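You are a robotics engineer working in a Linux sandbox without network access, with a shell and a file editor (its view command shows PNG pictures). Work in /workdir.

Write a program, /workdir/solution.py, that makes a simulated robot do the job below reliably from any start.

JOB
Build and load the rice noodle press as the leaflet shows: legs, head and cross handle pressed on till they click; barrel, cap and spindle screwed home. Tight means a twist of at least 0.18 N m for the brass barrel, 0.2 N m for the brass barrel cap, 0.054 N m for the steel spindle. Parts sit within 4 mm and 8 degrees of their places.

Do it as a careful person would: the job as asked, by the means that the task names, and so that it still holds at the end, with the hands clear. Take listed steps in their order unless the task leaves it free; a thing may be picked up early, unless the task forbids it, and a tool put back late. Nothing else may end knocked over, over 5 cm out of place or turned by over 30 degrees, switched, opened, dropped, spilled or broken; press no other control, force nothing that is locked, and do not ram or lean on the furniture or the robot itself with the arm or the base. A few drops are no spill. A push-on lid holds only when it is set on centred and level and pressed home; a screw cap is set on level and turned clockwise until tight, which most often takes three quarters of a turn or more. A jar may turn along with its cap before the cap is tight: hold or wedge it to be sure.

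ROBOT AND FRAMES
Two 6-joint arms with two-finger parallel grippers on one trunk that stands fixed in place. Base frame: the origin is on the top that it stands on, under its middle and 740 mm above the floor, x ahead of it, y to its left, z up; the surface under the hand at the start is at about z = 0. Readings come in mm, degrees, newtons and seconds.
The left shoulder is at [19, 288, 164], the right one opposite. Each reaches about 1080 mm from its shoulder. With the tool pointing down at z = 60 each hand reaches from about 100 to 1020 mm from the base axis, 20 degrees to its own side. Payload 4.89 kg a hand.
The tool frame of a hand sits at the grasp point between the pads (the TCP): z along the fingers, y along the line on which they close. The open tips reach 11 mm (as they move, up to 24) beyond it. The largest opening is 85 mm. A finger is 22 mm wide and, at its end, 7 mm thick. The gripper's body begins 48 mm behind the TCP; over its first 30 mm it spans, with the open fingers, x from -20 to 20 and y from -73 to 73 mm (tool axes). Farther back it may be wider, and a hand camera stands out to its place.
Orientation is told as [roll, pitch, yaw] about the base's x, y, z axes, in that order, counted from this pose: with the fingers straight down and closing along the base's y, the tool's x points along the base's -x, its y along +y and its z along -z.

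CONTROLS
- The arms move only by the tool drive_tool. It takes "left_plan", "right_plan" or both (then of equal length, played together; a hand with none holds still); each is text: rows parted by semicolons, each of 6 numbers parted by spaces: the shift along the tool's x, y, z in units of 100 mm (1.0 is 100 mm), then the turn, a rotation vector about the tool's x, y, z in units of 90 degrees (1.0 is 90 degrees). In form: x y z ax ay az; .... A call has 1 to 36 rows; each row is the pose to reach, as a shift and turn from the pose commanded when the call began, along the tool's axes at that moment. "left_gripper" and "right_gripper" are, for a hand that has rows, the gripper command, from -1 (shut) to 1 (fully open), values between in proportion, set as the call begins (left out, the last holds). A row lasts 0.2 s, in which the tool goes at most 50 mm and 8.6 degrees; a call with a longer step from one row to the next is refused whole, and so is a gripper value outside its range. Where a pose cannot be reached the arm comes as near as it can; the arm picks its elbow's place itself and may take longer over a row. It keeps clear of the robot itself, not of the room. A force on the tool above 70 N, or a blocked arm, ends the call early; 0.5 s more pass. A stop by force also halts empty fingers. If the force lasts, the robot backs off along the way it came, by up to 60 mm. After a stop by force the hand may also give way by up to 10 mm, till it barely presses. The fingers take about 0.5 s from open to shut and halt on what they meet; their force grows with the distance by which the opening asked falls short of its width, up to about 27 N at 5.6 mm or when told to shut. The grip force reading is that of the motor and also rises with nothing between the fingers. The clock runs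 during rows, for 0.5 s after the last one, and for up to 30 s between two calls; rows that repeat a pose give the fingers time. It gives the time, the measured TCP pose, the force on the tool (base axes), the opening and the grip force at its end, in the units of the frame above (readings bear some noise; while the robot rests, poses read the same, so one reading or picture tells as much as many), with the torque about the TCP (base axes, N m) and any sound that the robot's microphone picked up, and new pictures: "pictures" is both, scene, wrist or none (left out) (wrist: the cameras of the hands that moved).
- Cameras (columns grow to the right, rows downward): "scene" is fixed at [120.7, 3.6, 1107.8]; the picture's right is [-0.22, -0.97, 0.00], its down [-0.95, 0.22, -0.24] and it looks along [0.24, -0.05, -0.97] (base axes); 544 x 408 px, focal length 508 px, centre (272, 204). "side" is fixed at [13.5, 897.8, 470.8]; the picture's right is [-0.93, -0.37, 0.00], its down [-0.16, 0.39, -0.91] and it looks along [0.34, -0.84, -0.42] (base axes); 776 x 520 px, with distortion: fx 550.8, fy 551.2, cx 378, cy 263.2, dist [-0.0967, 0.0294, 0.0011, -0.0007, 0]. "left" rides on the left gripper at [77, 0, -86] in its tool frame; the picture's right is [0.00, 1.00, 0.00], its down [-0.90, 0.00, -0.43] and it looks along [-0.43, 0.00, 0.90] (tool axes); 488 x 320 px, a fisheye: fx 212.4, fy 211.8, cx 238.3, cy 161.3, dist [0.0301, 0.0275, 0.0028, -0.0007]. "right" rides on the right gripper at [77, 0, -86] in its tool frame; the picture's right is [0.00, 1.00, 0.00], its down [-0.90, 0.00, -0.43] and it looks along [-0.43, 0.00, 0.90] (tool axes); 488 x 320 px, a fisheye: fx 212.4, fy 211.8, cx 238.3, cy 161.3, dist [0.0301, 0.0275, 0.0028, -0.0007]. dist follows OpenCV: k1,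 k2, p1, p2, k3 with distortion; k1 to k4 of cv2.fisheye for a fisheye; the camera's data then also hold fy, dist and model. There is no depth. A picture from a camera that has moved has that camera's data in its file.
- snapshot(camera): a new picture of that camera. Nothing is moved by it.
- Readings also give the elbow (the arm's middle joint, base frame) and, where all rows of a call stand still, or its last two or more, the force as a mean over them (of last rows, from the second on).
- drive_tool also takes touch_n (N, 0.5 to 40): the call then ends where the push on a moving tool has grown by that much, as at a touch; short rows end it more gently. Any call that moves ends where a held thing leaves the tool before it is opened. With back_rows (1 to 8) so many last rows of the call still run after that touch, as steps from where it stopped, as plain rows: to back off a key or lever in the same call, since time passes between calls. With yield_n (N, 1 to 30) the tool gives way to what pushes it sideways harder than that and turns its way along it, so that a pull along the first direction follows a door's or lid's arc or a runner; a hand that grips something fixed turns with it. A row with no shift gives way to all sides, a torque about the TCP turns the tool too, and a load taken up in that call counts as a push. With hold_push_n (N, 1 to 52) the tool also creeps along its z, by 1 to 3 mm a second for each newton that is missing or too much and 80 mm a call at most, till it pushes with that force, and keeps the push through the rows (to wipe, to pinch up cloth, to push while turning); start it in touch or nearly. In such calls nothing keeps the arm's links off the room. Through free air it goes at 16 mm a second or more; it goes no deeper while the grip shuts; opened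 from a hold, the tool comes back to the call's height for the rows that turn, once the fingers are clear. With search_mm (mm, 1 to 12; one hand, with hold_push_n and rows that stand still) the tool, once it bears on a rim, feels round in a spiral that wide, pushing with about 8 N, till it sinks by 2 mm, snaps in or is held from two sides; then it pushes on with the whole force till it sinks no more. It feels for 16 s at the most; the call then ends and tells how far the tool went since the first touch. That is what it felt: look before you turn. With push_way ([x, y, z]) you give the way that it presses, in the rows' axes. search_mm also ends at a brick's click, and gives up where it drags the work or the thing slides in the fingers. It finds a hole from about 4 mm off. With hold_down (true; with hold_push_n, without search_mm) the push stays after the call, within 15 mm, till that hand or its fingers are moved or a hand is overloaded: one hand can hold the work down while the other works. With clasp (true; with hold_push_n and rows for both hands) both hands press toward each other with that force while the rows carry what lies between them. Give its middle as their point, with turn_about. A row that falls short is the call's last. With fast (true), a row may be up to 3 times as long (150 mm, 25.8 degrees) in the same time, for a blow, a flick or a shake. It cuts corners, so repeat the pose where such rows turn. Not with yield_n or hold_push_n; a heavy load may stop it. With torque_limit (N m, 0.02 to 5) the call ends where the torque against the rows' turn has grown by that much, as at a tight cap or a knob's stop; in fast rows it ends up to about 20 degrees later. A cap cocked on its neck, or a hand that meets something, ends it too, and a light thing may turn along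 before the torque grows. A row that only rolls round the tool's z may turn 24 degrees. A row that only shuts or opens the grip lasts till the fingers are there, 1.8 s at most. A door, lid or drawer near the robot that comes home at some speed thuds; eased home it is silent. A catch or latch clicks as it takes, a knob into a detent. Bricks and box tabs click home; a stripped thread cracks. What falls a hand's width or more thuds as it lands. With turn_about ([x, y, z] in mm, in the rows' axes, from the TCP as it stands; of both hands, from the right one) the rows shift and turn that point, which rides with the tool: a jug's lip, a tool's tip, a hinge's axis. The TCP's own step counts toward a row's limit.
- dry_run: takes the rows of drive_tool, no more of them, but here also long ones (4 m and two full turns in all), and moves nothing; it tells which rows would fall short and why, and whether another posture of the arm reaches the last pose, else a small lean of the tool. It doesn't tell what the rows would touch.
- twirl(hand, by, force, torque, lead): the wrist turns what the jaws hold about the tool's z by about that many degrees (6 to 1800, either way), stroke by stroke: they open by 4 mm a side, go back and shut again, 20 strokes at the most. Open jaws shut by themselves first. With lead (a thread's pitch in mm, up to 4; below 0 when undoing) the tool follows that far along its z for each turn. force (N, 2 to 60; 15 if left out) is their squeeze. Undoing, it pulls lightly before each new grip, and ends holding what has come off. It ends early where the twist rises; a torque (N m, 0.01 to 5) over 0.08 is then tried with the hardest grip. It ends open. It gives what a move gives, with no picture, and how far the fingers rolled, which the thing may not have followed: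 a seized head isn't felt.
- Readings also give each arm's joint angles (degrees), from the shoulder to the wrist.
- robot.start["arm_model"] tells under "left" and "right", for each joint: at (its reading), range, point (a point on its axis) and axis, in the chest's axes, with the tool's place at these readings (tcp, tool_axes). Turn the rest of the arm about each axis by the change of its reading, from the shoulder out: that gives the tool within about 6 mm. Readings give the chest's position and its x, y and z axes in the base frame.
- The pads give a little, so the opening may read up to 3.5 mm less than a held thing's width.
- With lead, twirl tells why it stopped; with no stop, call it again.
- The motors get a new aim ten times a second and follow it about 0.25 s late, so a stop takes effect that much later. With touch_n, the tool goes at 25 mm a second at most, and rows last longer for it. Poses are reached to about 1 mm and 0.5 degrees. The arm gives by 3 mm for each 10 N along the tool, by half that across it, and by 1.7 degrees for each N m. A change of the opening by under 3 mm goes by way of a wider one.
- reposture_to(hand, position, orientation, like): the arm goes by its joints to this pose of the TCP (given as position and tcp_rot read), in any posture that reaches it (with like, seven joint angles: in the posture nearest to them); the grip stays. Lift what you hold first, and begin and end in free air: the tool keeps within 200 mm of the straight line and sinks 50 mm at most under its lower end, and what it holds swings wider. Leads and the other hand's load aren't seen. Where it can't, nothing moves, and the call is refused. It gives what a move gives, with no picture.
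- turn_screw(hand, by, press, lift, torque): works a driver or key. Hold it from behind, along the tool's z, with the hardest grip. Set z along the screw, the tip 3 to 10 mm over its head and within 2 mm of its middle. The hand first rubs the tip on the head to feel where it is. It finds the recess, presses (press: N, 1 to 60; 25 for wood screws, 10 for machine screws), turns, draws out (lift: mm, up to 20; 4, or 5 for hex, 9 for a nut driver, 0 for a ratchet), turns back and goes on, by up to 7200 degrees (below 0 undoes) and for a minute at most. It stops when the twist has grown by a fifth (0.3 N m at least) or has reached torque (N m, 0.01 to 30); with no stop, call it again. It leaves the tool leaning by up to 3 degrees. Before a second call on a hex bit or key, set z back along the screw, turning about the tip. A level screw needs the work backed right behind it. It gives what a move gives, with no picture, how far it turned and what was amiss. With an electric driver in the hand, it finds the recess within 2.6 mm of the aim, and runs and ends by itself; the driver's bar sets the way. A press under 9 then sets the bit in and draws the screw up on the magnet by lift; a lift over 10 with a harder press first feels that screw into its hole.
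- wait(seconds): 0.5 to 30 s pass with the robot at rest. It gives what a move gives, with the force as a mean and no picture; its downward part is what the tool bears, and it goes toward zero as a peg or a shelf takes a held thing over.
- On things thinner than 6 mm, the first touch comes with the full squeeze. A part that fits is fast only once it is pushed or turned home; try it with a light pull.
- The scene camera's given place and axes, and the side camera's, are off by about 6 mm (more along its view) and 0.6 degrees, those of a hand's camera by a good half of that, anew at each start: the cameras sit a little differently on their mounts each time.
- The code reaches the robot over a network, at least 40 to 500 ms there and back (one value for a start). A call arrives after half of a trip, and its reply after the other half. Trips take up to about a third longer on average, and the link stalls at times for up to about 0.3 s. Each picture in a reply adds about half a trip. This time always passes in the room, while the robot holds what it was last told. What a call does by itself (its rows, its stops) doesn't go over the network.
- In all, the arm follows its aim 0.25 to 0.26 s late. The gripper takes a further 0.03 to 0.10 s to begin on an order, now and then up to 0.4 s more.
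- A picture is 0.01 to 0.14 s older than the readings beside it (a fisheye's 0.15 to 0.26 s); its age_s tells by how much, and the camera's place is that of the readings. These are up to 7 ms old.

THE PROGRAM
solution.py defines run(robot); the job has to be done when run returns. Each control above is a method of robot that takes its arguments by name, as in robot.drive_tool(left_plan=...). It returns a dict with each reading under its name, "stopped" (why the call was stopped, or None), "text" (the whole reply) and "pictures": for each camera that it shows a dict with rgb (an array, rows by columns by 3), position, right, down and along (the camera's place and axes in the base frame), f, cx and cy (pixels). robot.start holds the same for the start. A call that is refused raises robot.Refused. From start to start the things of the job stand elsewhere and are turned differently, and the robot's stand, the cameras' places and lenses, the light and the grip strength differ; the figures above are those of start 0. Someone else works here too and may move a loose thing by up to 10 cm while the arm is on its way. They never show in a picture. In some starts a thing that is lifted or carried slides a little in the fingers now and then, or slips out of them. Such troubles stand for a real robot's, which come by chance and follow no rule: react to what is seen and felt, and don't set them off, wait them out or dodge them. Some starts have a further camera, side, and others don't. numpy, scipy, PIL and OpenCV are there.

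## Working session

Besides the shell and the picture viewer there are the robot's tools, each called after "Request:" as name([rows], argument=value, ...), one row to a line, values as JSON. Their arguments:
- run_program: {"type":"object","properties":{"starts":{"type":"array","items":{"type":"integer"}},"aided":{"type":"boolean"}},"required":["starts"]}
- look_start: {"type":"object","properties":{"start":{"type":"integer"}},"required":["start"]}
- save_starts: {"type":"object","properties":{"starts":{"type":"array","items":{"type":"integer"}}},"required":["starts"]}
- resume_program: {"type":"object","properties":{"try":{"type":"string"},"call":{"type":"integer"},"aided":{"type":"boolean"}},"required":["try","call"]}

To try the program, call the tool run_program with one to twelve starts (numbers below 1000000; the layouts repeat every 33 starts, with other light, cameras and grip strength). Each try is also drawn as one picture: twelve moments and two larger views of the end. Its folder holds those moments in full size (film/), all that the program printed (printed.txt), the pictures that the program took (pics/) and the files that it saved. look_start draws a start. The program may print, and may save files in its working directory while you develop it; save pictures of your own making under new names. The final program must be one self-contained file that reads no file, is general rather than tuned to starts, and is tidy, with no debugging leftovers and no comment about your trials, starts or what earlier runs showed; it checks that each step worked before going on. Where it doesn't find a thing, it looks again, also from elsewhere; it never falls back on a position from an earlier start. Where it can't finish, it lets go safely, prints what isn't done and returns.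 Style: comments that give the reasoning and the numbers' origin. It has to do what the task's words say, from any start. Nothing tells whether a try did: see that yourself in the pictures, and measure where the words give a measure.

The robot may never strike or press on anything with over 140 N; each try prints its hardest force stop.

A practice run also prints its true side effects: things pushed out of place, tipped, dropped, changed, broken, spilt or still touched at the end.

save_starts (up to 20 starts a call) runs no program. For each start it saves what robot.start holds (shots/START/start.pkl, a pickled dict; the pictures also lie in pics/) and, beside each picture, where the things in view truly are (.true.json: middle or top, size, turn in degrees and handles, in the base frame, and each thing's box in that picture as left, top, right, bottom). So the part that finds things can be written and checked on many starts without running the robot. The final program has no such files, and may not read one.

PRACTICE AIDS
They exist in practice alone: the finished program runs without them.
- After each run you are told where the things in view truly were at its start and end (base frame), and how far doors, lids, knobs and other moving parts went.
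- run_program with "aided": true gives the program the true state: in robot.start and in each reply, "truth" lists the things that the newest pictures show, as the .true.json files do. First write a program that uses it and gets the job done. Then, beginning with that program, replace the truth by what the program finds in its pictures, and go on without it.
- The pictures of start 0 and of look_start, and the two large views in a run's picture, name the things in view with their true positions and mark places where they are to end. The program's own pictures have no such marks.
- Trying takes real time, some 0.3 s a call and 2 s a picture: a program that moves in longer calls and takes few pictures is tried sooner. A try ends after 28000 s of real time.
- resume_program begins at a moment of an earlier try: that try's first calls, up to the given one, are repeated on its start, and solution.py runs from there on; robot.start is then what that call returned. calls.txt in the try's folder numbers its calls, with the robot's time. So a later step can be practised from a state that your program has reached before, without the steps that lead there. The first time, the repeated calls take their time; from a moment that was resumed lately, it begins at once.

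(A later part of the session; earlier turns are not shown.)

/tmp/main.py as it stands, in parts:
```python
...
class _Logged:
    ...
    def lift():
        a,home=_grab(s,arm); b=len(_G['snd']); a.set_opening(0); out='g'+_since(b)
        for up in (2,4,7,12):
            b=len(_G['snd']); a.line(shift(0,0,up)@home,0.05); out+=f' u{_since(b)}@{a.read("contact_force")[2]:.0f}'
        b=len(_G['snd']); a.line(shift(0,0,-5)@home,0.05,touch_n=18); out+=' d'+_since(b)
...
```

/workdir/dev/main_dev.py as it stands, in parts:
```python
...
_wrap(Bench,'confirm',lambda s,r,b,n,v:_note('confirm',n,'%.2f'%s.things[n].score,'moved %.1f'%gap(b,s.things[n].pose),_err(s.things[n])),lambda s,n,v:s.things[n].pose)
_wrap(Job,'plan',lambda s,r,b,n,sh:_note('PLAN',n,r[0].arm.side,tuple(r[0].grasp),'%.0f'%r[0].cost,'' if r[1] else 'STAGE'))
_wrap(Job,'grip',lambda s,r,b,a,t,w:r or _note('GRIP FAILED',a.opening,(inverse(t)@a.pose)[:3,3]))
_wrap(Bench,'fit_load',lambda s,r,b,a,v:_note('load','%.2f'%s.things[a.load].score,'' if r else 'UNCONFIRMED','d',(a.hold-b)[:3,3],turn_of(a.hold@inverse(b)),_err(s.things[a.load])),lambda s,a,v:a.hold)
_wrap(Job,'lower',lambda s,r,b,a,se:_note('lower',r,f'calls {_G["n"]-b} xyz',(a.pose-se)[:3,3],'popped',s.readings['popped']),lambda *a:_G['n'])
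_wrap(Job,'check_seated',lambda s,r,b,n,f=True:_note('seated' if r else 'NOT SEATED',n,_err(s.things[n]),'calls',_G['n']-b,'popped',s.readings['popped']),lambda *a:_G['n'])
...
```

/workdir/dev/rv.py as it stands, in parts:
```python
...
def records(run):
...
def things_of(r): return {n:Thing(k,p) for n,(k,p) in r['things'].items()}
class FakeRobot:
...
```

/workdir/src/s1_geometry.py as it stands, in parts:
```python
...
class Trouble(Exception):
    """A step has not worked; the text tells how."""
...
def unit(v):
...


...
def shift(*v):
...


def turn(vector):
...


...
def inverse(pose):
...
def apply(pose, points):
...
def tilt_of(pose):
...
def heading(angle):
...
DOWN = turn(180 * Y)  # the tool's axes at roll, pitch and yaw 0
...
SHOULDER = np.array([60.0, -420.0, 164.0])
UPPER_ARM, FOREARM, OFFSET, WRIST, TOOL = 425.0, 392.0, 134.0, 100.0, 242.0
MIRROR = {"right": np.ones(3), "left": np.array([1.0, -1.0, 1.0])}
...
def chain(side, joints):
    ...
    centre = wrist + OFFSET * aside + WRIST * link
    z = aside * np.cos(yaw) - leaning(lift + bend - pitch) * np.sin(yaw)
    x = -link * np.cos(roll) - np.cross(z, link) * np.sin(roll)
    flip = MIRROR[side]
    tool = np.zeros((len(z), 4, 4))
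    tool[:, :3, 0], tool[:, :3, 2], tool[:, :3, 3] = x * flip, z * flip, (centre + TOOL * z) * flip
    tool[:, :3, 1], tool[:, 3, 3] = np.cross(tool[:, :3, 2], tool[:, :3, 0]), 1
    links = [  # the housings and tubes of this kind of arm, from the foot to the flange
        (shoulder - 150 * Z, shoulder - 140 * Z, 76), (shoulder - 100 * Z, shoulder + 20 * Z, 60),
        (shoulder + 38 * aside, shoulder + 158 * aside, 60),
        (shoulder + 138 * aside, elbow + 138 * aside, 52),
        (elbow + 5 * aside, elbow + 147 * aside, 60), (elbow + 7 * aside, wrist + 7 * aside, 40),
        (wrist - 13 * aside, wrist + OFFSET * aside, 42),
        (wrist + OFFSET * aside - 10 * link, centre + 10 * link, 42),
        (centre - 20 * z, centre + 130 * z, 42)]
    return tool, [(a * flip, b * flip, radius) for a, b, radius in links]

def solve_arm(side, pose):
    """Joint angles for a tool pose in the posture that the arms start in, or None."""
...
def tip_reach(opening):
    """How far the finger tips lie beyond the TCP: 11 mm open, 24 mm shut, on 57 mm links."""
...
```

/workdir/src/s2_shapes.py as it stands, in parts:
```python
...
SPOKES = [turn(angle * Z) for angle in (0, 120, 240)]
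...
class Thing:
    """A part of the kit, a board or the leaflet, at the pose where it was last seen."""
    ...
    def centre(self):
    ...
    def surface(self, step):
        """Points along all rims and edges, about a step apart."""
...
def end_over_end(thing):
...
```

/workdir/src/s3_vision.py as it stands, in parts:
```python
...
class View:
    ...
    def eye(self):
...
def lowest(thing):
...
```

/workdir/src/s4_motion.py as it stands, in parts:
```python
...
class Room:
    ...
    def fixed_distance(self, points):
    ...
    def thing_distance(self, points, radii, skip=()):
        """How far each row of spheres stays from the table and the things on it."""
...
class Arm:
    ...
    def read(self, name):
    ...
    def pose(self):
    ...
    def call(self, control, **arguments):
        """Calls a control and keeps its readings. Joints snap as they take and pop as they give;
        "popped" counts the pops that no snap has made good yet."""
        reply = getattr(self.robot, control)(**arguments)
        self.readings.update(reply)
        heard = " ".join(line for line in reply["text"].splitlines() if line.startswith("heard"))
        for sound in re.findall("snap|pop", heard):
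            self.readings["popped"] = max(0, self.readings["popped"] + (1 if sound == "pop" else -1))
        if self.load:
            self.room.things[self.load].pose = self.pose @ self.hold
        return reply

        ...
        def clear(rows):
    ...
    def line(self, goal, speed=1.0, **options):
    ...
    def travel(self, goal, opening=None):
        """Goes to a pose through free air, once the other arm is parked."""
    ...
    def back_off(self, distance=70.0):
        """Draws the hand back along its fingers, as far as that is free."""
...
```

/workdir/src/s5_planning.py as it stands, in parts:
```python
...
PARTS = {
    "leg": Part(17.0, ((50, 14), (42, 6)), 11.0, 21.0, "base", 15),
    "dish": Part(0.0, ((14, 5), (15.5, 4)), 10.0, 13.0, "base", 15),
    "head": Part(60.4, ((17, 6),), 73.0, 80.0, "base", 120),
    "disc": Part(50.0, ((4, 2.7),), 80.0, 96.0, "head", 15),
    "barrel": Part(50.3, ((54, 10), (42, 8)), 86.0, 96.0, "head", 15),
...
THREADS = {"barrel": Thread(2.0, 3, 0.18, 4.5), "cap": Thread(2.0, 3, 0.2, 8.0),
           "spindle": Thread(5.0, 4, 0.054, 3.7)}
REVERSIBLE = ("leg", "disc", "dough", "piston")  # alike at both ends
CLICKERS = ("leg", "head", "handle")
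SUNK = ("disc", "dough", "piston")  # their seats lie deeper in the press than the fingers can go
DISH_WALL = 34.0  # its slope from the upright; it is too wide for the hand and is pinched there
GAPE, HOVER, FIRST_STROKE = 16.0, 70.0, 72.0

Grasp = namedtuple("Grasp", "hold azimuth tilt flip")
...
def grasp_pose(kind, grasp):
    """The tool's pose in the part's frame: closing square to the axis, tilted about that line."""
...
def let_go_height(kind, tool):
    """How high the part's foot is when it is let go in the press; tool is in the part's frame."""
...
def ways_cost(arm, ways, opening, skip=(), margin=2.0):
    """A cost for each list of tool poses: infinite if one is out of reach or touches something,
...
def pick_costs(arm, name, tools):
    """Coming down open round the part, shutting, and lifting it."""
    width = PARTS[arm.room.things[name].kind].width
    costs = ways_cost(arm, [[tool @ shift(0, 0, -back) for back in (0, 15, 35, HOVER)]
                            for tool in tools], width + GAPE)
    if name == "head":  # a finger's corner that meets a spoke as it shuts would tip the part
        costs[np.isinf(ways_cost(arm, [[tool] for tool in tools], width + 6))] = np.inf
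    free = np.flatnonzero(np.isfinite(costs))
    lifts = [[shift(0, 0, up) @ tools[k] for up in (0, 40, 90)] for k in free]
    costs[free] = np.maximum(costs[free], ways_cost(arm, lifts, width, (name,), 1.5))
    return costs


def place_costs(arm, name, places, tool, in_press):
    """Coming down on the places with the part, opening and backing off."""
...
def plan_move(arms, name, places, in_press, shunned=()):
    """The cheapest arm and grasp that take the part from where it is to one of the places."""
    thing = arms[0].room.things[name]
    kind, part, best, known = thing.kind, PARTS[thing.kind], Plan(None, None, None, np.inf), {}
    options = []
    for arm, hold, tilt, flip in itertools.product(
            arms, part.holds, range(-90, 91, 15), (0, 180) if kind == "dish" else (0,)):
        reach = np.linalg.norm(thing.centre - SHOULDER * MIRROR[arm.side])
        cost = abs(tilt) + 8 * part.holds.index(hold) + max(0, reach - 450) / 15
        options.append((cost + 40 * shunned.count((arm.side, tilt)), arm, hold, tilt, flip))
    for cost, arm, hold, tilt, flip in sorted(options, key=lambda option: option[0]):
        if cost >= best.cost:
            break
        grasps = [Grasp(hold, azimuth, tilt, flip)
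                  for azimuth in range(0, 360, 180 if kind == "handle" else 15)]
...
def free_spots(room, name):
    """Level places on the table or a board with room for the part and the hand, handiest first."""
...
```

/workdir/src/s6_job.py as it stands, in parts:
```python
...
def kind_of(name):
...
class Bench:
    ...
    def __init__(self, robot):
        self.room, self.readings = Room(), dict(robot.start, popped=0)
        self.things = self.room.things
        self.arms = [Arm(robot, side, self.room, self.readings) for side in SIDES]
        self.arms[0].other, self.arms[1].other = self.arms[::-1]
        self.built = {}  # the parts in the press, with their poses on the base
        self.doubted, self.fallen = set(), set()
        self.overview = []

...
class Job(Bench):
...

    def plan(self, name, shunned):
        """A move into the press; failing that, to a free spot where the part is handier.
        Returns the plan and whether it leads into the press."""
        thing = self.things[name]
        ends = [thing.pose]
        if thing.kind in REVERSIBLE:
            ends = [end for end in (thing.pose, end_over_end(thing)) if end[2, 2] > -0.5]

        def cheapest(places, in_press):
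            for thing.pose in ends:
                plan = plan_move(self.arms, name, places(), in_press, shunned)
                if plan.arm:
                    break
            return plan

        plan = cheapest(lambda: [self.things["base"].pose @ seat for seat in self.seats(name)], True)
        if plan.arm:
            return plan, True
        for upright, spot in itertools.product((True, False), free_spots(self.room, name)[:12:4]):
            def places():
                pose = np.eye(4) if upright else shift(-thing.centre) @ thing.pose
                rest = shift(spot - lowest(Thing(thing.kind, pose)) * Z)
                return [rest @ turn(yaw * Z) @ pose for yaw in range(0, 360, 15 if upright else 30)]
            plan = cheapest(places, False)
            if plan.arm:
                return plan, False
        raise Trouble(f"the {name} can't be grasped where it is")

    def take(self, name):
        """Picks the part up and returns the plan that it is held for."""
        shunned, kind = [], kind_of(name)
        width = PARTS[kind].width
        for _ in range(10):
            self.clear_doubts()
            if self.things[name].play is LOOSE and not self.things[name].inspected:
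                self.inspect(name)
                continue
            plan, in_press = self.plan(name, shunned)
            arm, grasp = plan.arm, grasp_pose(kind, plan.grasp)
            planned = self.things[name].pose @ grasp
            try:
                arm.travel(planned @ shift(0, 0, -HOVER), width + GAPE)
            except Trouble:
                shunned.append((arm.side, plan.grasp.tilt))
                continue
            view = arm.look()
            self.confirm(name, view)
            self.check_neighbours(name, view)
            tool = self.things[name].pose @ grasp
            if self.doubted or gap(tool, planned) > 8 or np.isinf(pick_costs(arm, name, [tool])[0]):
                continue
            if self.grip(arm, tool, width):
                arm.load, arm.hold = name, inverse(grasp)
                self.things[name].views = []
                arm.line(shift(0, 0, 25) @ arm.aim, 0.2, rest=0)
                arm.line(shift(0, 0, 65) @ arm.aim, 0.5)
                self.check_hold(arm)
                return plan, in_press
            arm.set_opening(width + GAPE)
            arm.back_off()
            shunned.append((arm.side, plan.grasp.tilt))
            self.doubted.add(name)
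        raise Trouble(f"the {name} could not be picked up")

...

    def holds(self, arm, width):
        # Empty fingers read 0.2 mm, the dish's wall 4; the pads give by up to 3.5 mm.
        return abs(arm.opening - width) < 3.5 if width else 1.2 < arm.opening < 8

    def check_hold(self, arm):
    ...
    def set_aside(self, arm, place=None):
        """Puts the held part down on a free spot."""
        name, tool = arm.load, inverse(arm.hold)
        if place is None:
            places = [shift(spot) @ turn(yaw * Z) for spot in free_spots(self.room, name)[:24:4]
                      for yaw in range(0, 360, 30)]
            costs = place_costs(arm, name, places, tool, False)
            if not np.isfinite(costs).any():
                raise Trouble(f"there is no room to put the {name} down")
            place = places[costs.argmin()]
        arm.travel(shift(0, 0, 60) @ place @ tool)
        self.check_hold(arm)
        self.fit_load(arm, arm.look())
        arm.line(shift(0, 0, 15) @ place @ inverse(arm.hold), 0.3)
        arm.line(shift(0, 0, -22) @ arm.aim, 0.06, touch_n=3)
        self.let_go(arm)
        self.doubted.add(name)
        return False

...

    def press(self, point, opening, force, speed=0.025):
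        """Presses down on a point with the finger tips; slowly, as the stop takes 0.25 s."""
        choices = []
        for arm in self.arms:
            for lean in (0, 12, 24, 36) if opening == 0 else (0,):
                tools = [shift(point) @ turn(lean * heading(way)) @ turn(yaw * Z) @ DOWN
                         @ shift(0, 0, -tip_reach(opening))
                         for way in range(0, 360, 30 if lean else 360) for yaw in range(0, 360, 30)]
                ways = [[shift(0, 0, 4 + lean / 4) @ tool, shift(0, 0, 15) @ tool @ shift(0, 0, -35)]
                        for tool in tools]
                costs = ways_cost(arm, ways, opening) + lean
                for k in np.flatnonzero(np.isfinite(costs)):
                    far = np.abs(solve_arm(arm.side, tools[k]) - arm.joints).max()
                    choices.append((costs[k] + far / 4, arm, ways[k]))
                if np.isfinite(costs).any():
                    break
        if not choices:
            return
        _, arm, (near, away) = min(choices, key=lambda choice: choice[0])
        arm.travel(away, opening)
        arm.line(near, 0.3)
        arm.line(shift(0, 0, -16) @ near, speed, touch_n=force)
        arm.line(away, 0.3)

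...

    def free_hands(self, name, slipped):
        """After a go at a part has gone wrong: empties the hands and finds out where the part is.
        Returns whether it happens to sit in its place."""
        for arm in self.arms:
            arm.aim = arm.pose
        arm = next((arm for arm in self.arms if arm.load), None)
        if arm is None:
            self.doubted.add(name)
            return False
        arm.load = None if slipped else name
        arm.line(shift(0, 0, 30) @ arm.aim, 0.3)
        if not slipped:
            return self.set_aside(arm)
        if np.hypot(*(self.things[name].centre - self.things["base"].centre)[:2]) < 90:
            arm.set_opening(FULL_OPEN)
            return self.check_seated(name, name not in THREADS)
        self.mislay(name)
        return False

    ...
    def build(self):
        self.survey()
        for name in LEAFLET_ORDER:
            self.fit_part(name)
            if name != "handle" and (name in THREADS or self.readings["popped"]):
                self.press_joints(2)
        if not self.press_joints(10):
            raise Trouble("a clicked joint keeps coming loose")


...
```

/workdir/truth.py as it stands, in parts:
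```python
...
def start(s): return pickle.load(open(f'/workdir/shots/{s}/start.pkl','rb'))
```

```bash
cd /workdir && for r in runs/02[5-9]_* runs/03*; do grep -A8 "PLAN head" $r/notes.txt 2>/dev/null | grep -E "PLAN head|load|RAISE" | head -2 | sed -E 's/^\[[0-9]+\|[0-9]+\] //' | tr '\n' ' ' | cut -c1-170 | sed "s|^|${r#runs/} |"; echo; done | grep PLAN | sort -k7,8 -n; sed -n '/PLAN head/,/RAISE/p' runs/030_start28/log.txt | head -16 | cut -c1-230
```

```text
028_start27 PLAN head left ((17, 6), 0, 0, 0) 29  load 0.49 d [ 0.1  0.6 -0.6] [-0.2 -1.2 -0.1] err[ 0.4  0.9 -1.1] tilt 0/1 
029_start3 PLAN head left ((17, 6), 0, 30, 0) 37  load 0.65/0.66  d [-0.1  0.2 -0.1] [-0.3 -0.3  0.2] err[ 1. -0. -1.] tilt 1/0 
030_start3 PLAN head left ((17, 6), 0, 30, 0) 37  load 0.62  d [-0.7  0.3  0.1] [-0.2 -1.1 -0.1] err[ 0.4  0.8 -0.3] tilt 1/0 
031_start27 PLAN head left ((17, 6), 0, 0, 0) 27  load 0.56  d [-0.5  0.2 -0.3] [-0.1 -1.5 -0.1]  
031_start6 PLAN head left ((17, 6), 120, -15, 0) 39  load 0.39  d [-0.2  0.   0.1] [-0.2 -1.7 -0.3]  
031_start12 PLAN head left ((17, 6), 240, 15, 0) 31  load 0.55  d [0.5 0.  0.1] [-0.1 -0.5  0.3]  
029_start0 PLAN head left ((17, 6), 255, 15, 0) 33  load 0.56/0.60  d [-0.5  0.2  0.7] [-0.1  0.1 -0. ] err[ 0.3  0.2 -0.7] tilt 0/1 
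029_start11 PLAN head left ((17, 6), 255, 15, 0) 30  load 0.50/0.48  d [-0.5  0.5 -0.6] [-0.3 -0.1  0.2] err[-0.2 -1.2 -2.2] tilt 0/0 
029_start30 PLAN head left ((17, 6), 255, 15, 0) 21  load 0.62/0.63  d [-1.6  0.  -0.2] [-0.  -0.4  0.1] err[ 0.4 -0.3 -1.1] tilt 0/0 
030_start0 PLAN head left ((17, 6), 255, 15, 0) 33  load 0.57  d [-0.3  0.2  0.3] [-0.1  0.2 -0.1] err[ 0.2 -0.  -1.8] tilt 0/0 
030_start30 PLAN head left ((17, 6), 255, 15, 0) 20  load 0.61  d [ 0.1 -0.   0.8] [ 0.1 -0.2 -0.3] err[-0.3  0.3 -1.1] tilt 0/0 
029_start1 PLAN head left ((17, 6), 270, 0, 0) 3  load 0.42/0.44  d [ 0.1  0.3 -0.1] [-0.1  0.5  0.2] err[ 0.7 -0.5 -1.4] tilt 1/1 
030_start1 PLAN head left ((17, 6), 270, 0, 0) 3  load 0.45  d [-0.6  0.1 -0.1] [ 0.1 -0.  -0. ] err[-0.  -0.7 -0.7] tilt 0/0 
029_start24 PLAN head left ((17, 6), 300, 45, 0) 71  load -0.20/-0.07  d [-0.3  0.2 -0.3] [ 0.4  0.7 -0.5] err[ 1.4 -4.6 -3.1] tilt 1/43 
029_start28 PLAN head left ((17, 6), 300, 30, 0) 47  load -0.11/0.00  d [-1.1 -0.  -0.7] [-0.7 -1.   1.2] err[ 2.8  1.4 -4.4] tilt 1/34 
030_start13 PLAN head left ((17, 6), 300, 45, 0) 82  load 0.43  d [0.5 0.2 0.7] [-0.2 -1.1  0.1] err[ 0.9 -0.9 -0.4] tilt 1/0 
030_start18 PLAN head left ((17, 6), 300, 15, 0) 25  load 0.53  d [-0.7  0.2 -0.3] [-0.   0.4 -0.1] err[ 0.4 -1.2  0. ] tilt 1/0 
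030_start2 PLAN head left ((17, 6), 300, 15, 0) 35  load 0.61  d [-0.7  0.2 -0.4] [-0.   0.2 -0.1] err[ 0.9 -0.9 -0.3] tilt 0/0 
030_start24 PLAN head left ((17, 6), 300, 45, 0) 71  load 0.41  d [-10.4  -0.1  -3.2] [ -0.  -41.9   0.2] err[  2.2  -5.8 -10.9] tilt 42/44 
030_start28 PLAN head left ((17, 6), 300, 30, 0) 47  load -0.12 UNCONFIRMED d [-1.1 -0.2 -0.6] [-0.5 -0.9  0.9] err[ 2.   1.8 -3.9] tilt 1/33 
029_start14 PLAN head left ((17, 6), 345, 15, 0) 21  load 0.60/0.61  d [-0.3  0.4  0.2] [-0.3 -0.4  0. ] err[ 0.   0.7 -0.4] tilt 0/0 
029_start20 PLAN head left ((17, 6), 345, 30, 0) 37  load 0.65/0.65  d [0.2 0.  0.2] [-0.1  0.   0.1] err[ 1.  -0.1 -1.2] tilt 0/0 
029_start8 PLAN head left ((17, 6), 345, 15, 0) 25  load 0.59/0.60  d [-0.7  0.8  0.2] [-0.5  0.   0.1] err[ 0.8  0.2 -1.1] tilt 1/0 
030_start14 PLAN head left ((17, 6), 345, 15, 0) 21  load 0.61  d [0.1 0.4 0.2] [-0.1  0.1 -0.2] err[-0.2  0.4 -0.8] tilt 0/0 
030_start8 PLAN head left ((17, 6), 345, 15, 0) 25  load 0.55  d [0.1 0.6 0.7] [-0.4  0.1 -0.3] err[ 0.7  0.5 -0.3] tilt 0/0 
031_start14 PLAN head left ((17, 6), 345, 15, 0) 21  load 0.56  d [0.3 0.4 0.5] [-0.3 -0.1  0. ]  
031_start20 PLAN head left ((17, 6), 345, 30, 0) 37  load 0.06 UNCONFIRMED d [0.1 0.1 0.4] [-1.6 -0.2  2.7]  
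* [110|233] PLAN head left ((17, 6), 300, 30, 0) 47 
#111 t=238.4 r4.3 drive left_plan=14r[-0.147 3.88 0.246 -0.0171 0.333 0.0645] left_gripper=0.7976470588235296 | [264.9, 414.8, 96.7] [-0.4, 29.9, -6.0] F[1.3, 0.3, 0.3] T-0.01 w76.2 f0.1 
#112 t=None r2.0 snaps camera=left 
  as_seen head 0.81 moved 0.6 err[-0.1 -0.2 -0.6] tilt 0/0
* [112|238] confirm head 0.79 moved 0.4 err[ 0.2  0.1 -0.8] tilt 0/0
  as_seen left board 1.83 moved 1.1 err[-0.1  0.3  0.5] tilt 0/0
#113 t=240.4 r1.4 drive left_plan=3r[-0.00193 0.00472 0.15 0.00122 -0.00061 0.00034] | [257.5, 416.6, 84.4] [-0.4, 29.9, -6.0] F[-0.9, -0.7, 1.4] T0.02 w76.2 f0.1 
#114 t=243.9 r2.5 drive touch_n=6 left_plan=12r[-0 -0 0.55 -0 0 -0] | [230.5, 418.9, 37.1] [-0.3, 29.9, -6.0] F[0.2, 0.8, 0.5] T0.04 w76.2 f0.1 
#115 t=245.0 r0.9 drive left_plan=2r[0.00519 0.00037 -0.0176 0 0 0] | [230.6, 419.8, 38.7] [-0.4, 29.9, -5.9] F[-1.0, -0.2, -0.7] T0.01 w76.2 f0.0 
#116 t=245.9 r0.8 drive left_plan=1r[-0.00035 -0.00594 -0.00787 0 0 0] | [230.9, 418.5, 39.4] [-0.3, 29.9, -6.0] F[0.7, 0.3, -0.1] T-0.04 w76.2 f0.1 
#117 t=247.5 r1.8 drive left_plan=1r[0 0 0 0 0 0] left_gripper=-1.0 | [231.2, 418.4, 39.6] [-0.3, 29.9, -6.0] F[-0.3, -0.4, -0.6] T0.01 w59.5 f43.8 
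#118 t=249.4 r2.2 drive left_plan=6r[0.125 -0.00053 -0.217 0 0 0] | [231.0, 418.7, 63.3] [-0.2, 29.5, -6.1] F[0.0, 1.7, -9.4] T-0.14 w59.5 f43.2 
#119 t=251.5 r2.3 drive left_plan=7r[0.325 -0.00138 -0.563 0 0 0] | [231.3, 417.9, 130.3] [-0.3, 29.7, -6.0] F[-0.4, -0.3, -4.0] T0.03 w58.9 f41.0 
#120 t=255.1 r4.9 drive left_plan=14r[-0.478 -3.85 -0.495 0.105 0.00081 -0.187] | [255.9, 29.3, 150.5] [0.0, 30.2, 13.3] F[-0.5, 0.0, -2.2] T0.03 w58.9 f41.4 
#121 t=None r1.5 snaps camera=left 
* [121|255] load -0.12 UNCONFIRMED d [-1.1 -0.2 -0.6] [-0.5 -0.9  0.9] err[ 2.   1.8 -3.9] tilt 1/33
```

```bash
cd /workdir && for r in 030_start24 029_start28 031_start20 030_start13 030_start3; do echo == $r; sed -n '/PLAN head/,/load /p' runs/$r/log.txt | grep -A3 -m1 "gripper=-1.0" | cut -c1-200; done; cat > /tmp/t4.py <<'E'
exec(open('/workdir/dev/rv.py').read())
ims=[]
for run,ns in (('030_start28',(112,121)),('030_start24',(115,123)),('031_start20',None)):
    R=records(run)
    if ns is None:
        k=next(i for i,r in enumerate(R) if r['load']=='head'); ns=(R[k-1]['n'],R[k]['n'])
    ims.append(np.hstack([np.asarray(r['pic']['rgb']) for r in R if r['n'] in ns]))
cv2.imwrite('/tmp/a.png',np.vstack(ims)[...,::-1])
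E
python3 /tmp/t4.py
```

```text
== 030_start24
#119 t=268.6 r1.8 drive left_plan=1r[0 0 0 0 0 0] left_gripper=-1.0 | [202.5, 397.2, 35.5] [5.2, 37.7, -30.0] F[0.4, -1.1, 1.7] T0.01 w59.7 f25.3 
#120 t=270.6 r2.4 drive left_plan=6r[0.153 0.0188 -0.197 0 0 0] | [202.0, 396.7, 60.4] [5.1, 37.4, -30.0] F[-0.8, 0.8, -6.2] T0.03 w59.7 f24.8 
#121 t=272.8 r2.3 drive left_plan=7r[0.397 0.0488 -0.513 0 0 0] | [202.4, 396.8, 125.0] [5.7, 37.0, -29.8] F[4.0, -0.2, -4.8] T-0.08 w59.3 f23.7 
#122 t=276.8 r4.9 drive left_plan=15r[-2.33 -2.43 -2.34 -0.118 0.0704 0.206] | [343.3, 12.2, 149.6] [0.0, 44.9, -54.1] F[-0.3, -0.1, -3.2] T0.0 w59.3 f23.4 
== 029_start28
#116 t=249.6 r3.6 drive left_plan=1r[0 0 0 0 0 0] left_gripper=-1.0 | [231.3, 419.0, 39.6] [-0.4, 29.8, -6.1] F[0.2, 0.1, 0.4] T0.02 w59.5 
#117 t=251.7 r4.1 drive left_plan=6r[0.125 -0.00081 -0.217 0 0 0] | [231.2, 418.3, 64.9] [-0.5, 29.6, -6.2] F[0.5, 0.1, -4.4] T-0.01 w59.5 
#118 t=253.8 r4.5 drive left_plan=7r[0.324 -0.0021 -0.563 0 0 0] | [231.1, 417.9, 130.8] [-0.5, 29.7, -6.1] F[1.1, -0.7, -3.5] T-0.02 w59.3 
#119 t=257.5 r8.8 drive left_plan=14r[-0.467 -3.85 -0.483 0.106 0.00155 -0.188] | [256.5, 29.5, 151.9] [-0.2, 30.0, 13.6] F[0.0, 0.3, -2.1] T-0.03 w59.3 
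== 031_start20
#93 t=208.7 r2.7 drive left_plan=1r[0 0 0 0 0 0] left_gripper=-1.0 | [243.9, 375.6, 39.8] [0.0, 29.9, 4.2] F[0.5, 0.0, 0.6] T0.03 w59.7 f28.4 
#94 t=210.7 r2.9 drive left_plan=6r[0.125 1e-05 -0.216 0 0 0] | [243.5, 375.2, 64.9] [-0.1, 29.9, 4.2] F[0.0, 0.4, -2.3] T0.04 w59.7 f28.5 
#95 t=212.8 r3.2 drive left_plan=7r[0.325 4e-05 -0.563 0 0 0] | [242.9, 375.4, 128.8] [-0.1, 29.9, 4.2] F[0.1, 0.0, -1.1] T0.01 w59.7 f28.8 
#96 t=216.2 r5.8 drive left_plan=13r[-0.264 -3.46 -0.413 -0.0784 0.00162 0.138] | [312.0, 33.8, 153.4] [-0.1, 30.0, -10.3] F[0.2, 0.4, -2.2] T0.0 w58.9 f27.7 
== 030_start13
#119 t=260.3 r2.0 drive left_plan=1r[0 0 0 0 0 0] left_gripper=-1.0 | [208.1, 490.5, 37.7] [-0.1, 44.8, -34.2] F[-0.5, 0.1, 0.1] T-0.01 w60.1 f35.2 
#120 t=262.3 r2.4 drive left_plan=6r[0.177 -0.00036 -0.177 0 0 0] | [207.8, 490.7, 62.5] [-0.3, 44.7, -34.3] F[0.3, 0.2, -2.4] T0.0 w60.1 f34.8 
#121 t=264.5 r2.5 drive left_plan=7r[0.46 -0.00092 -0.459 0 0 0] | [207.6, 490.4, 126.6] [-0.4, 44.9, -34.0] F[-0.1, 0.7, -2.0] T0.04 w60.1 f34.4 
#122 t=268.4 r5.0 drive left_plan=15r[-1.8 -3.01 -2.1 -0.198 0.00075 0.197] | [268.9, 86.2, 148.3] [-0.1, 44.8, -59.3] F[0.3, -0.8, -3.5] T-0.01 w60.1 f34.6 
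== 030_start3
#116 t=280.6 r3.7 drive left_plan=1r[0 0 0 0 0 0] left_gripper=-1.0 | [246.5, 440.5, 40.1] [-0.3, 30.0, 2.9] F[-0.5, -0.7, 0.5] T-0.07 w60.0 f27.0 
#117 t=282.9 r5.1 drive left_plan=6r[0.125 -0.00023 -0.217 0 0 0] | [248.4, 440.8, 64.2] [-0.3, 30.3, 2.9] F[0.0, -0.2, -2.7] T0.03 w60.0 f26.8 
#118 t=285.2 r4.0 drive left_plan=7r[0.325 -0.00059 -0.563 0 0 0] | [247.4, 440.0, 128.0] [-0.3, 30.3, 2.9] F[0.5, 0.6, -3.2] T0.01 w60.0 f26.9 
#119 t=289.1 r6.5 drive left_plan=14r[0.225 -3.6 -0.122 0.0233 0.00154 -0.0409] | [252.6, 81.2, 150.6] [-0.1, 30.3, 7.5] F[-0.5, 0.1, -3.2] T0.0 w60.0 f26.9 
```

View /tmp/a.png

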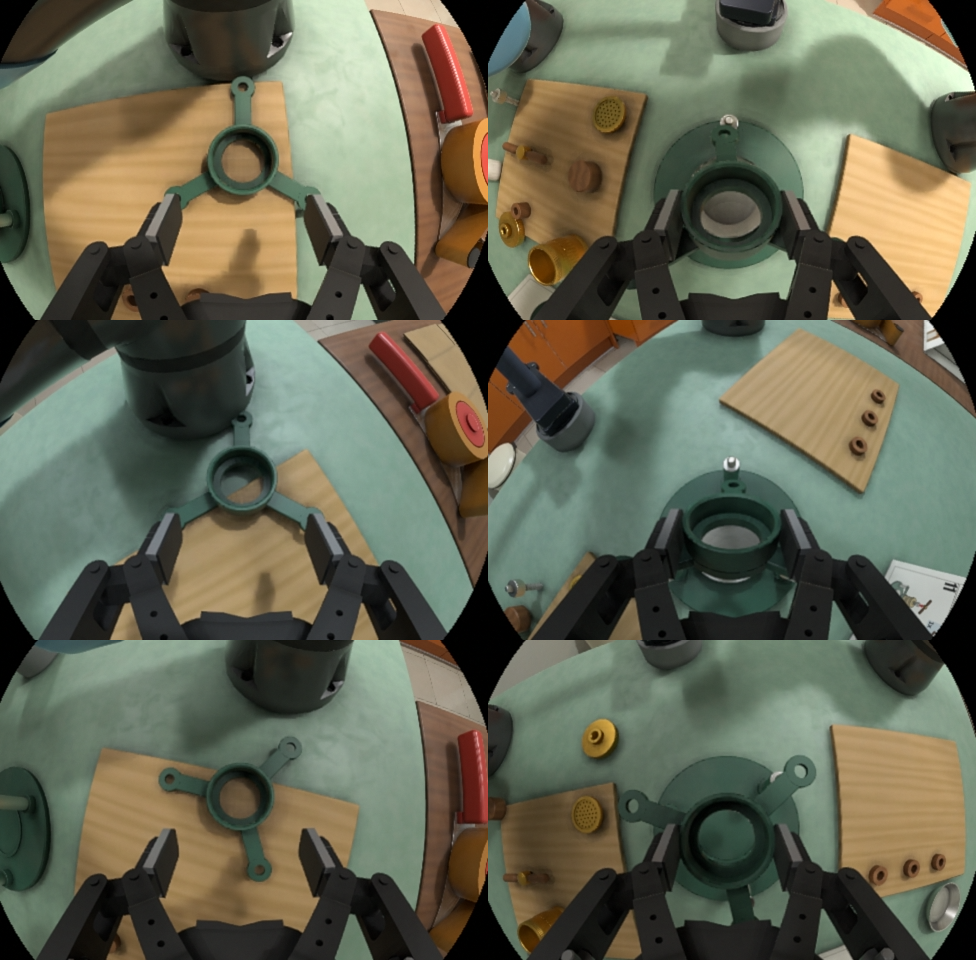

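```bash
cd /workdir
cat >> dev/rv.py <<'E'
def job_at(run,k=-1):
    "a Job with the things as recorded at look k"
    from truth import start
    R=records(run); r=R[k] if k<0 else next(x for x in R if x['n']==k); b=Job(FakeRobot(start(0))); b.things.update(things_of(r))
    w=open(f'/workdir/runs/{run}/notes.txt').read().split('survey ')[1].split(); b.room.right_edge,b.room.left_edge=float(w[0]),float(w[1])
    return b,r
np.set_printoptions(precision=1,suppress=True,linewidth=170)
E
cat > /tmp/t5.py <<'E'
exec(open('/workdir/dev/rv.py').read())
for run,name in (('030_start8','barrel'),('030_start18','barrel'),('030_start22','leg 1')):
    b,r=job_at(run); th=b.things[name]; print(run,th.centre,th.pose[:3,2]); sp=free_spots(b.room,name); print(len(sp),sp[:12:4])
    for arm in b.arms:
        ok={}
        for hold in PARTS[th.kind].holds:
          for tilt in range(-90,91,15):
            c=pick_costs(arm,name,[th.pose@grasp_pose(th.kind,Grasp(hold,az,tilt,0)) for az in range(0,360,15)])
            if np.isfinite(c).any(): ok[hold,tilt]=int(c.min())
        print(arm.side,ok)
E
python3 /tmp/t5.py
```

```text
030_start8 [ 220.3 -446.5   24.6] [-0. -1. -0.]
47 [[380. 200.  12.]
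 [260. 200.  12.]
 [280. 220.  12.]]
left {}
right {}
030_start18 [ 401.3 -441.9   23.4] [-0. -1.  0.]
47 [[ 340. -200.   12.]
 [ 320.  240.   12.]
 [ 380.  260.   12.]]
left {((42, 8), -90): 15, ((42, 8), 90): 17}
right {}
030_start22 [355.4  25.8   7.6] [-0.7  0.7 -0. ]
13 [[ 240.  160.   12.]
 [ 280.  260.   12.]
 [ 340. -260.   12.]]
left {}
right {}
```

```bash
cd /workdir && cp -r src /tmp/src_030 && python3 - <<'E'
import re
def sub(p,a,b):
    s=open(p).read(); assert s.count(a)==1,(p,a,s.count(a)); open(p,'w').write(s.replace(a,b))
def between(p,a,b,new):
    s=open(p).read(); i=s.index(a); j=s.index(b,i); open(p,'w').write(s[:i]+new+s[j:])
m,pl,j='src/s4_motion.py','src/s5_planning.py','src/s6_job.py'
sub(m,'''Joints snap as they take and pop as they give;
        "popped" counts the pops that no snap has made good yet."""''','''Joints snap as they take and pop as they give,
        so the sounds tell how many of them hold: "clicked"."""''')
sub(m,'''self.readings["popped"] = max(0, self.readings["popped"] + (1 if sound == "pop" else -1))''','''self.readings["clicked"] = max(0, self.readings["clicked"] + (1 if sound == "snap" else -1))''')
sub(j,'popped=0','clicked=0')
sub(pl,'''arms, part.holds, range(-90, 91, 15), (0, 180) if kind == "dish" else (0,)):''','''arms, part.holds, range(-135, 136, 15), (0, 180) if kind == "dish" else (0,)):''')
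sub(pl,'''        if in_press and kind in SUNK and let_go_height(kind, grasp_pose(kind, grasps[0])) \\
                > part.rim + (4 if kind == "disc" else -4):
            continue''','''        if in_press and (abs(tilt) > 90 or kind in SUNK and part.rim + (4 if kind == "disc" else -4)
                         < let_go_height(kind, grasp_pose(kind, grasps[0]))):
            continue''')
sub(pl,'''    if name == "head":  # a finger's corner that meets a spoke as it shuts would tip the part
''','''    if name == "head":  # the fingers must not meet a spoke as they shut
''')
s=open(pl).read()
s+='''

def handier_places(room, name):
    """Lists of poses for a part on free spots, the best first: upright; leaning, so that one that
    lay on its top falls over as it is let go; and as it is now."""
    thing = room.things[name]
    postures = [[np.eye(4)], [thing.pose]]
    if tilt_of(thing.pose) > 120:
        postures.insert(1, [turn(55 * Y) @ turn(spin * Z) for spin in range(0, 360, 30)])
    spots = free_spots(room, name)[:12:4]
    for poses, spot in itertools.product(postures, spots):
        parts = [Thing(thing.kind, pose) for pose in poses]
        rests = [shift(-part.centre * (X + Y) - lowest(part) * Z) @ part.pose for part in parts]
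        yield [shift(spot) @ turn(yaw * Z) @ rest for rest in rests
               for yaw in range(0, 360, 15 if len(poses) == 1 else 30)]


def pointing_poses(point, opening, lean):
    """Tool poses that have the finger tips at a point and lean by so much, any way."""
    return [shift(point) @ turn(lean * heading(way)) @ turn(yaw * Z) @ DOWN
            @ shift(0, 0, -tip_reach(opening))
            for way in range(0, 360, 30 if lean else 360) for yaw in range(0, 360, 30)]


def plan_shove(arms, name):
    """An arm and the tool's poses before and after its shut fingers have pushed a part to where
    there is more room round it."""
    room = arms[0].room
    thing, aims = room.things[name], []
    rims, floor = thing.surface(4.0), lowest(thing)
    handy = np.array([360, np.clip(thing.centre[1], -220, 220), 0])
    for way in heading(np.arange(0, 360, 20)):
        track = rims + np.arange(15, SHOVE + 1, 15)[:, None, None] * way + 4 * Z
        if room.thing_distance(track, np.zeros(1), (name,)).min() > 1 \\
                and room.fixed_distance(track[-1]).min() > 10:
            around = thing.centre * (X + Y) + SHOVE * way + (floor + 6) * Z \\
                + np.outer((0.7, 1, 1.3), (thing.radius + 10) * heading(np.arange(0, 360, 30))).reshape(-1, 3)
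            roomy = (room.thing_distance(around[:, None], np.zeros(1), (name,)) > 5).mean()
            aims.append((np.linalg.norm(thing.centre + SHOVE * way - handy) - 500 * roomy, way))
    for _, way in sorted(aims, key=lambda aim: aim[0]):
        behind = thing.centre * (X + Y) + way * (((rims - thing.centre) @ way).min() - 15)
        for lean, up, arm in itertools.product((0, 20, 40), (4, 9, 14), arms):
            starts = pointing_poses(behind + (floor + up) * Z, 0, lean)
            ends = [shift((SHOVE + 8) * way) @ start for start in starts]
            costs = ways_cost(arm, [[start, start @ shift(0, 0, -HOVER)] for start in starts], 0) \\
                + ways_cost(arm, [[start, end, end @ shift(0, 0, -50)]
                                  for start, end in zip(starts, ends)], 0, (name,), 1.5)
            if np.isfinite(costs).any() and floor + up < rims[:, 2].max() - 1:
                return arm, starts[costs.argmin()], ends[costs.argmin()]
    raise Trouble(f"the {name} can't be got at where it is")
'''
s=s.replace('GAPE, HOVER, FIRST_STROKE = 16.0, 70.0, 72.0','GAPE, HOVER, SHOVE, FIRST_STROKE = 16.0, 70.0, 45.0, 72.0')
open(pl,'w').write(s)
between(j,'    def plan(self, name, shunned):','    def take(self, name):','''    def plan(self, name, shunned):
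        """A move into the press; failing that, to a free spot where the part is handier.
        Returns the plan, or None, and whether it leads into the press."""
        thing = self.things[name]
        ends = [thing.pose]
        if thing.kind in REVERSIBLE:
            ends = [end for end in (thing.pose, end_over_end(thing)) if end[2, 2] > -0.5]
        for in_press in (True, False):
            for thing.pose in ends:
                seats = [self.things["base"].pose @ seat for seat in self.seats(name)]
                for places in [seats] if in_press else handier_places(self.room, name):
                    plan = plan_move(self.arms, name, places, in_press, shunned)
                    if plan.arm:
                        return plan, in_press
        return None, False

    def shove(self, name):
        """Pushes a part that can't be grasped where it is into the open."""
        arm, start, end = plan_shove(self.arms, name)
        arm.travel(start @ shift(0, 0, -HOVER), 0)
        if arm.line(start, 0.15, touch_n=5)["arrived"]:
            arm.line(end, 0.07, touch_n=8)
        arm.back_off(50)
        self.doubted.add(name)

''')
sub(j,'''            plan, in_press = self.plan(name, shunned)
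''','''            plan, in_press = self.plan(name, shunned)
            if plan is None:
                self.shove(name)
                continue
''')
sub(j,'''                arm.line(shift(0, 0, 25) @ arm.aim, 0.2, rest=0)
                arm.line(shift(0, 0, 65) @ arm.aim, 0.5)
                self.check_hold(arm)
''','''                self.lift(arm)
''')
sub(j,'''    def holds(self, arm, width):''','''    def lift(self, arm):
        """A part that lies against an arm's foot would catch on it, so it is drawn 20 mm clear."""
        rims = self.things[arm.load].surface(4.0)
        foot = SHOULDER * MIRROR["left" if rims[0, 1] > 0 else "right"]
        outward = min((rims - foot) * (X + Y), key=np.linalg.norm)
        aside = unit(outward) * max(0, FOOT_RADIUS + 20 - np.linalg.norm(outward))
        arm.line(shift(20 * Z + aside) @ arm.aim, 0.2, rest=0)
        arm.line(shift(0, 0, 70) @ arm.aim, 0.5)
        self.check_hold(arm)

    def holds(self, arm, width):''')
sub('src/s1_geometry.py','shoulder - 140 * Z, 76)','shoulder - 140 * Z, FOOT_RADIUS)')
sub('src/s1_geometry.py','''        (shoulder - 150 * Z, shoulder - 140 * Z, FOOT_RADIUS), (shoulder - 100 * Z, shoulder + 20 * Z, 60),
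''','''        (shoulder - 150 * Z, shoulder - 140 * Z, FOOT_RADIUS),
        (shoulder - 100 * Z, shoulder + 20 * Z, 60),
''')
sub('src/s1_geometry.py','UPPER_ARM, FOREARM, OFFSET, WRIST, TOOL = 425.0, 392.0, 134.0, 100.0, 242.0','UPPER_ARM, FOREARM, OFFSET, WRIST, TOOL, FOOT_RADIUS = 425.0, 392.0, 134.0, 100.0, 242.0, 76.0')
between(j,'''        name, tool = arm.load, inverse(arm.hold)
        if place is None:''','''        arm.travel(shift(0, 0, 60) @ place @ tool)''','''        name, tool = arm.load, inverse(arm.hold)
        for places in handier_places(self.room, name) if place is None else ():
            places += [shift(0, 0, 10) @ other for other in places]  # should the fingers reach lower
            costs = place_costs(arm, name, places, tool, False)
            if np.isfinite(costs).any():
                place = places[np.argmin(costs + [5 * other[2, 3] for other in places])]
                break
        if place is None:
            raise Trouble(f"there is no room to put the {name} down")
''')
between(j,'    def press(self, point','    def free_hands(','''    def press(self, point, opening, force):
        """Presses down on a point with the finger tips; slowly, as the stop takes 0.25 s."""
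        choices = []
        for arm in self.arms:
            for lean in (0, 12, 24, 36) if opening == 0 else (0,):
                tools = pointing_poses(point, opening, lean)
                ways = [[shift(0, 0, 4 + lean / 4) @ tool, shift(0, 0, 15) @ tool @ shift(0, 0, -35)]
                        for tool in tools]
                costs = ways_cost(arm, ways, opening) + lean
                for k in np.flatnonzero(np.isfinite(costs)):
                    far = np.abs(solve_arm(arm.side, tools[k]) - arm.joints).max()
                    choices.append((costs[k] + far / 4, arm, ways[k]))
                if np.isfinite(costs).any():
                    break
        if not choices:
            return
        _, arm, (near, away) = min(choices, key=lambda choice: choice[0])
        arm.travel(away, opening)
        arm.line(near, 0.3)
        # Driven straight down, the yielding arm shoves outward with a quarter of its push.
        inward = unit((SHOULDER * MIRROR[arm.side] - point) * (X + Y))
        arm.line(shift(14 * (0.17 * inward - Z)) @ near, 0.02, touch_n=force)
        arm.line(away, 0.3)

    def press_joints(self, rounds, check_all=False):
        """A push of 2 N from the side undoes a clicked joint, so screwing undoes most of them.
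        Each takes again at about 5 N, but only if that goes straight through it. They are pressed
        in turn until the count says that all hold, or, as a snap may go unheard, until two
        rounds have undone none. Returns whether it came to that."""
        joints = [name for name in self.built if kind_of(name) in CLICKERS]
        spots = [apply(self.things[name].pose, self.things[name].high * Z) for name in joints]
        if "head" in joints:  # on its spokes
            spots[3:4] = [apply(self.things["head"].pose @ spoke, (50, 0, 8.7)) for spoke in SPOKES[::-1]]
        quiet = 0
        for k, spot in enumerate(spots * rounds):
            clicked = self.readings["clicked"] = min(self.readings["clicked"], len(joints))
            if clicked == len(joints) and k >= 6 * check_all or quiet == 2 * len(spots):
                return True
            self.press(spot, 0, 7 if k // len(spots) % 2 else 4.5)
            quiet = quiet + 1 if self.readings["clicked"] >= clicked else 0
        return self.readings["clicked"] >= len(joints)

''')
sub(j,'''        arm.load = None if slipped else name
        arm.line(shift(0, 0, 30) @ arm.aim, 0.3)
''','''        arm.load = None if slipped else name
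        if arm.pose[2, 3] < 300:
            arm.line(shift(0, 0, 30) @ arm.aim, 0.3)
''')
between(j,'''            if name != "handle" and (name in THREADS''','''            raise Trouble("a clicked''','''            if name != "handle":
                self.press_joints(2)
        if not self.press_joints(12, check_all=True):
''')
E
sed -i "s/'popped',s.readings\['popped'\]/'clicked',s.readings['clicked']/g; s/s.readings\['popped'\]/s.readings['clicked']/g" dev/main_dev.py
sed -i "s/_note('PLAN',n,r\[0\].arm.side,tuple(r\[0\].grasp),'%.0f'%r\[0\].cost,'' if r\[1\] else 'STAGE')/_note('PLAN',n,r[0].arm.side,tuple(r[0].grasp),'%.0f'%r[0].cost,'' if r[1] else 'STAGE') if r[0] else _note('SHOVE',n)/" dev/main_dev.py
cat > /tmp/t5.py <<'E'
exec(open('/workdir/dev/rv.py').read())
for run,name in (('030_start8','barrel'),('030_start18','barrel'),('030_start22','leg 1')):
    b,r=job_at(run); th=b.things[name]; t0=time.time(); p,ip=b.plan(name,[]); print(run,p and (p.arm.side,p.grasp,p.cost,p.place[:3,3],p.place[:3,2]),ip,time.time()-t0)
    t0=time.time()
    try: a,s,e=plan_shove(b.arms,name); print('  shove',a.side,s[:3,3],e[:3,3],s[:3,2],time.time()-t0)
    except Trouble as t: print(t,time.time()-t0)
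    if p:
      for places in list(handier_places(b.room,name))[3:5]:
        out=[]
        for P in places[::3]:
            th.pose=P; q=plan_move(b.arms,name,[b.things['base'].pose@x for x in b.seats(name)],True); out.append('%.0f'%q.cost)
        print('  onward',P[:3,3],out)
E
python3 /tmp/t5.py
```

```text
030_start8 None False 15.02104115486145
  shove left [ 275.3 -424.9   30.9] [ 225.5 -443.1   30.9] [-0.3 -0.2 -0.9] 12.302235841751099
030_start18 ('left', Grasp(hold=(42, 8), azimuth=285, tilt=90, flip=0), 153.4264507153791, array([331.9,  42.2,  85.1]), array([-0.,  0.,  1.])) True 1.3250679969787598
  shove left [ 443.9 -469.3   28.9] [ 403.3 -435.2   28.9] [ 0.  -0.3 -0.9] 0.6165125370025635
  onward [ 365.1 -177.1   37.1] ['70', '57', '48', '44', '44', '48', '76', '91']
  onward [345.1 262.9  37.1] ['58', '32', '56', '45', '58', '95', '90', '56']
030_start22 None False 45.228012800216675
  shove left [311.2  25.8  36.5] [364.2  25.8  36.5] [ 0.  0. -1.] 0.2196793556213379
```

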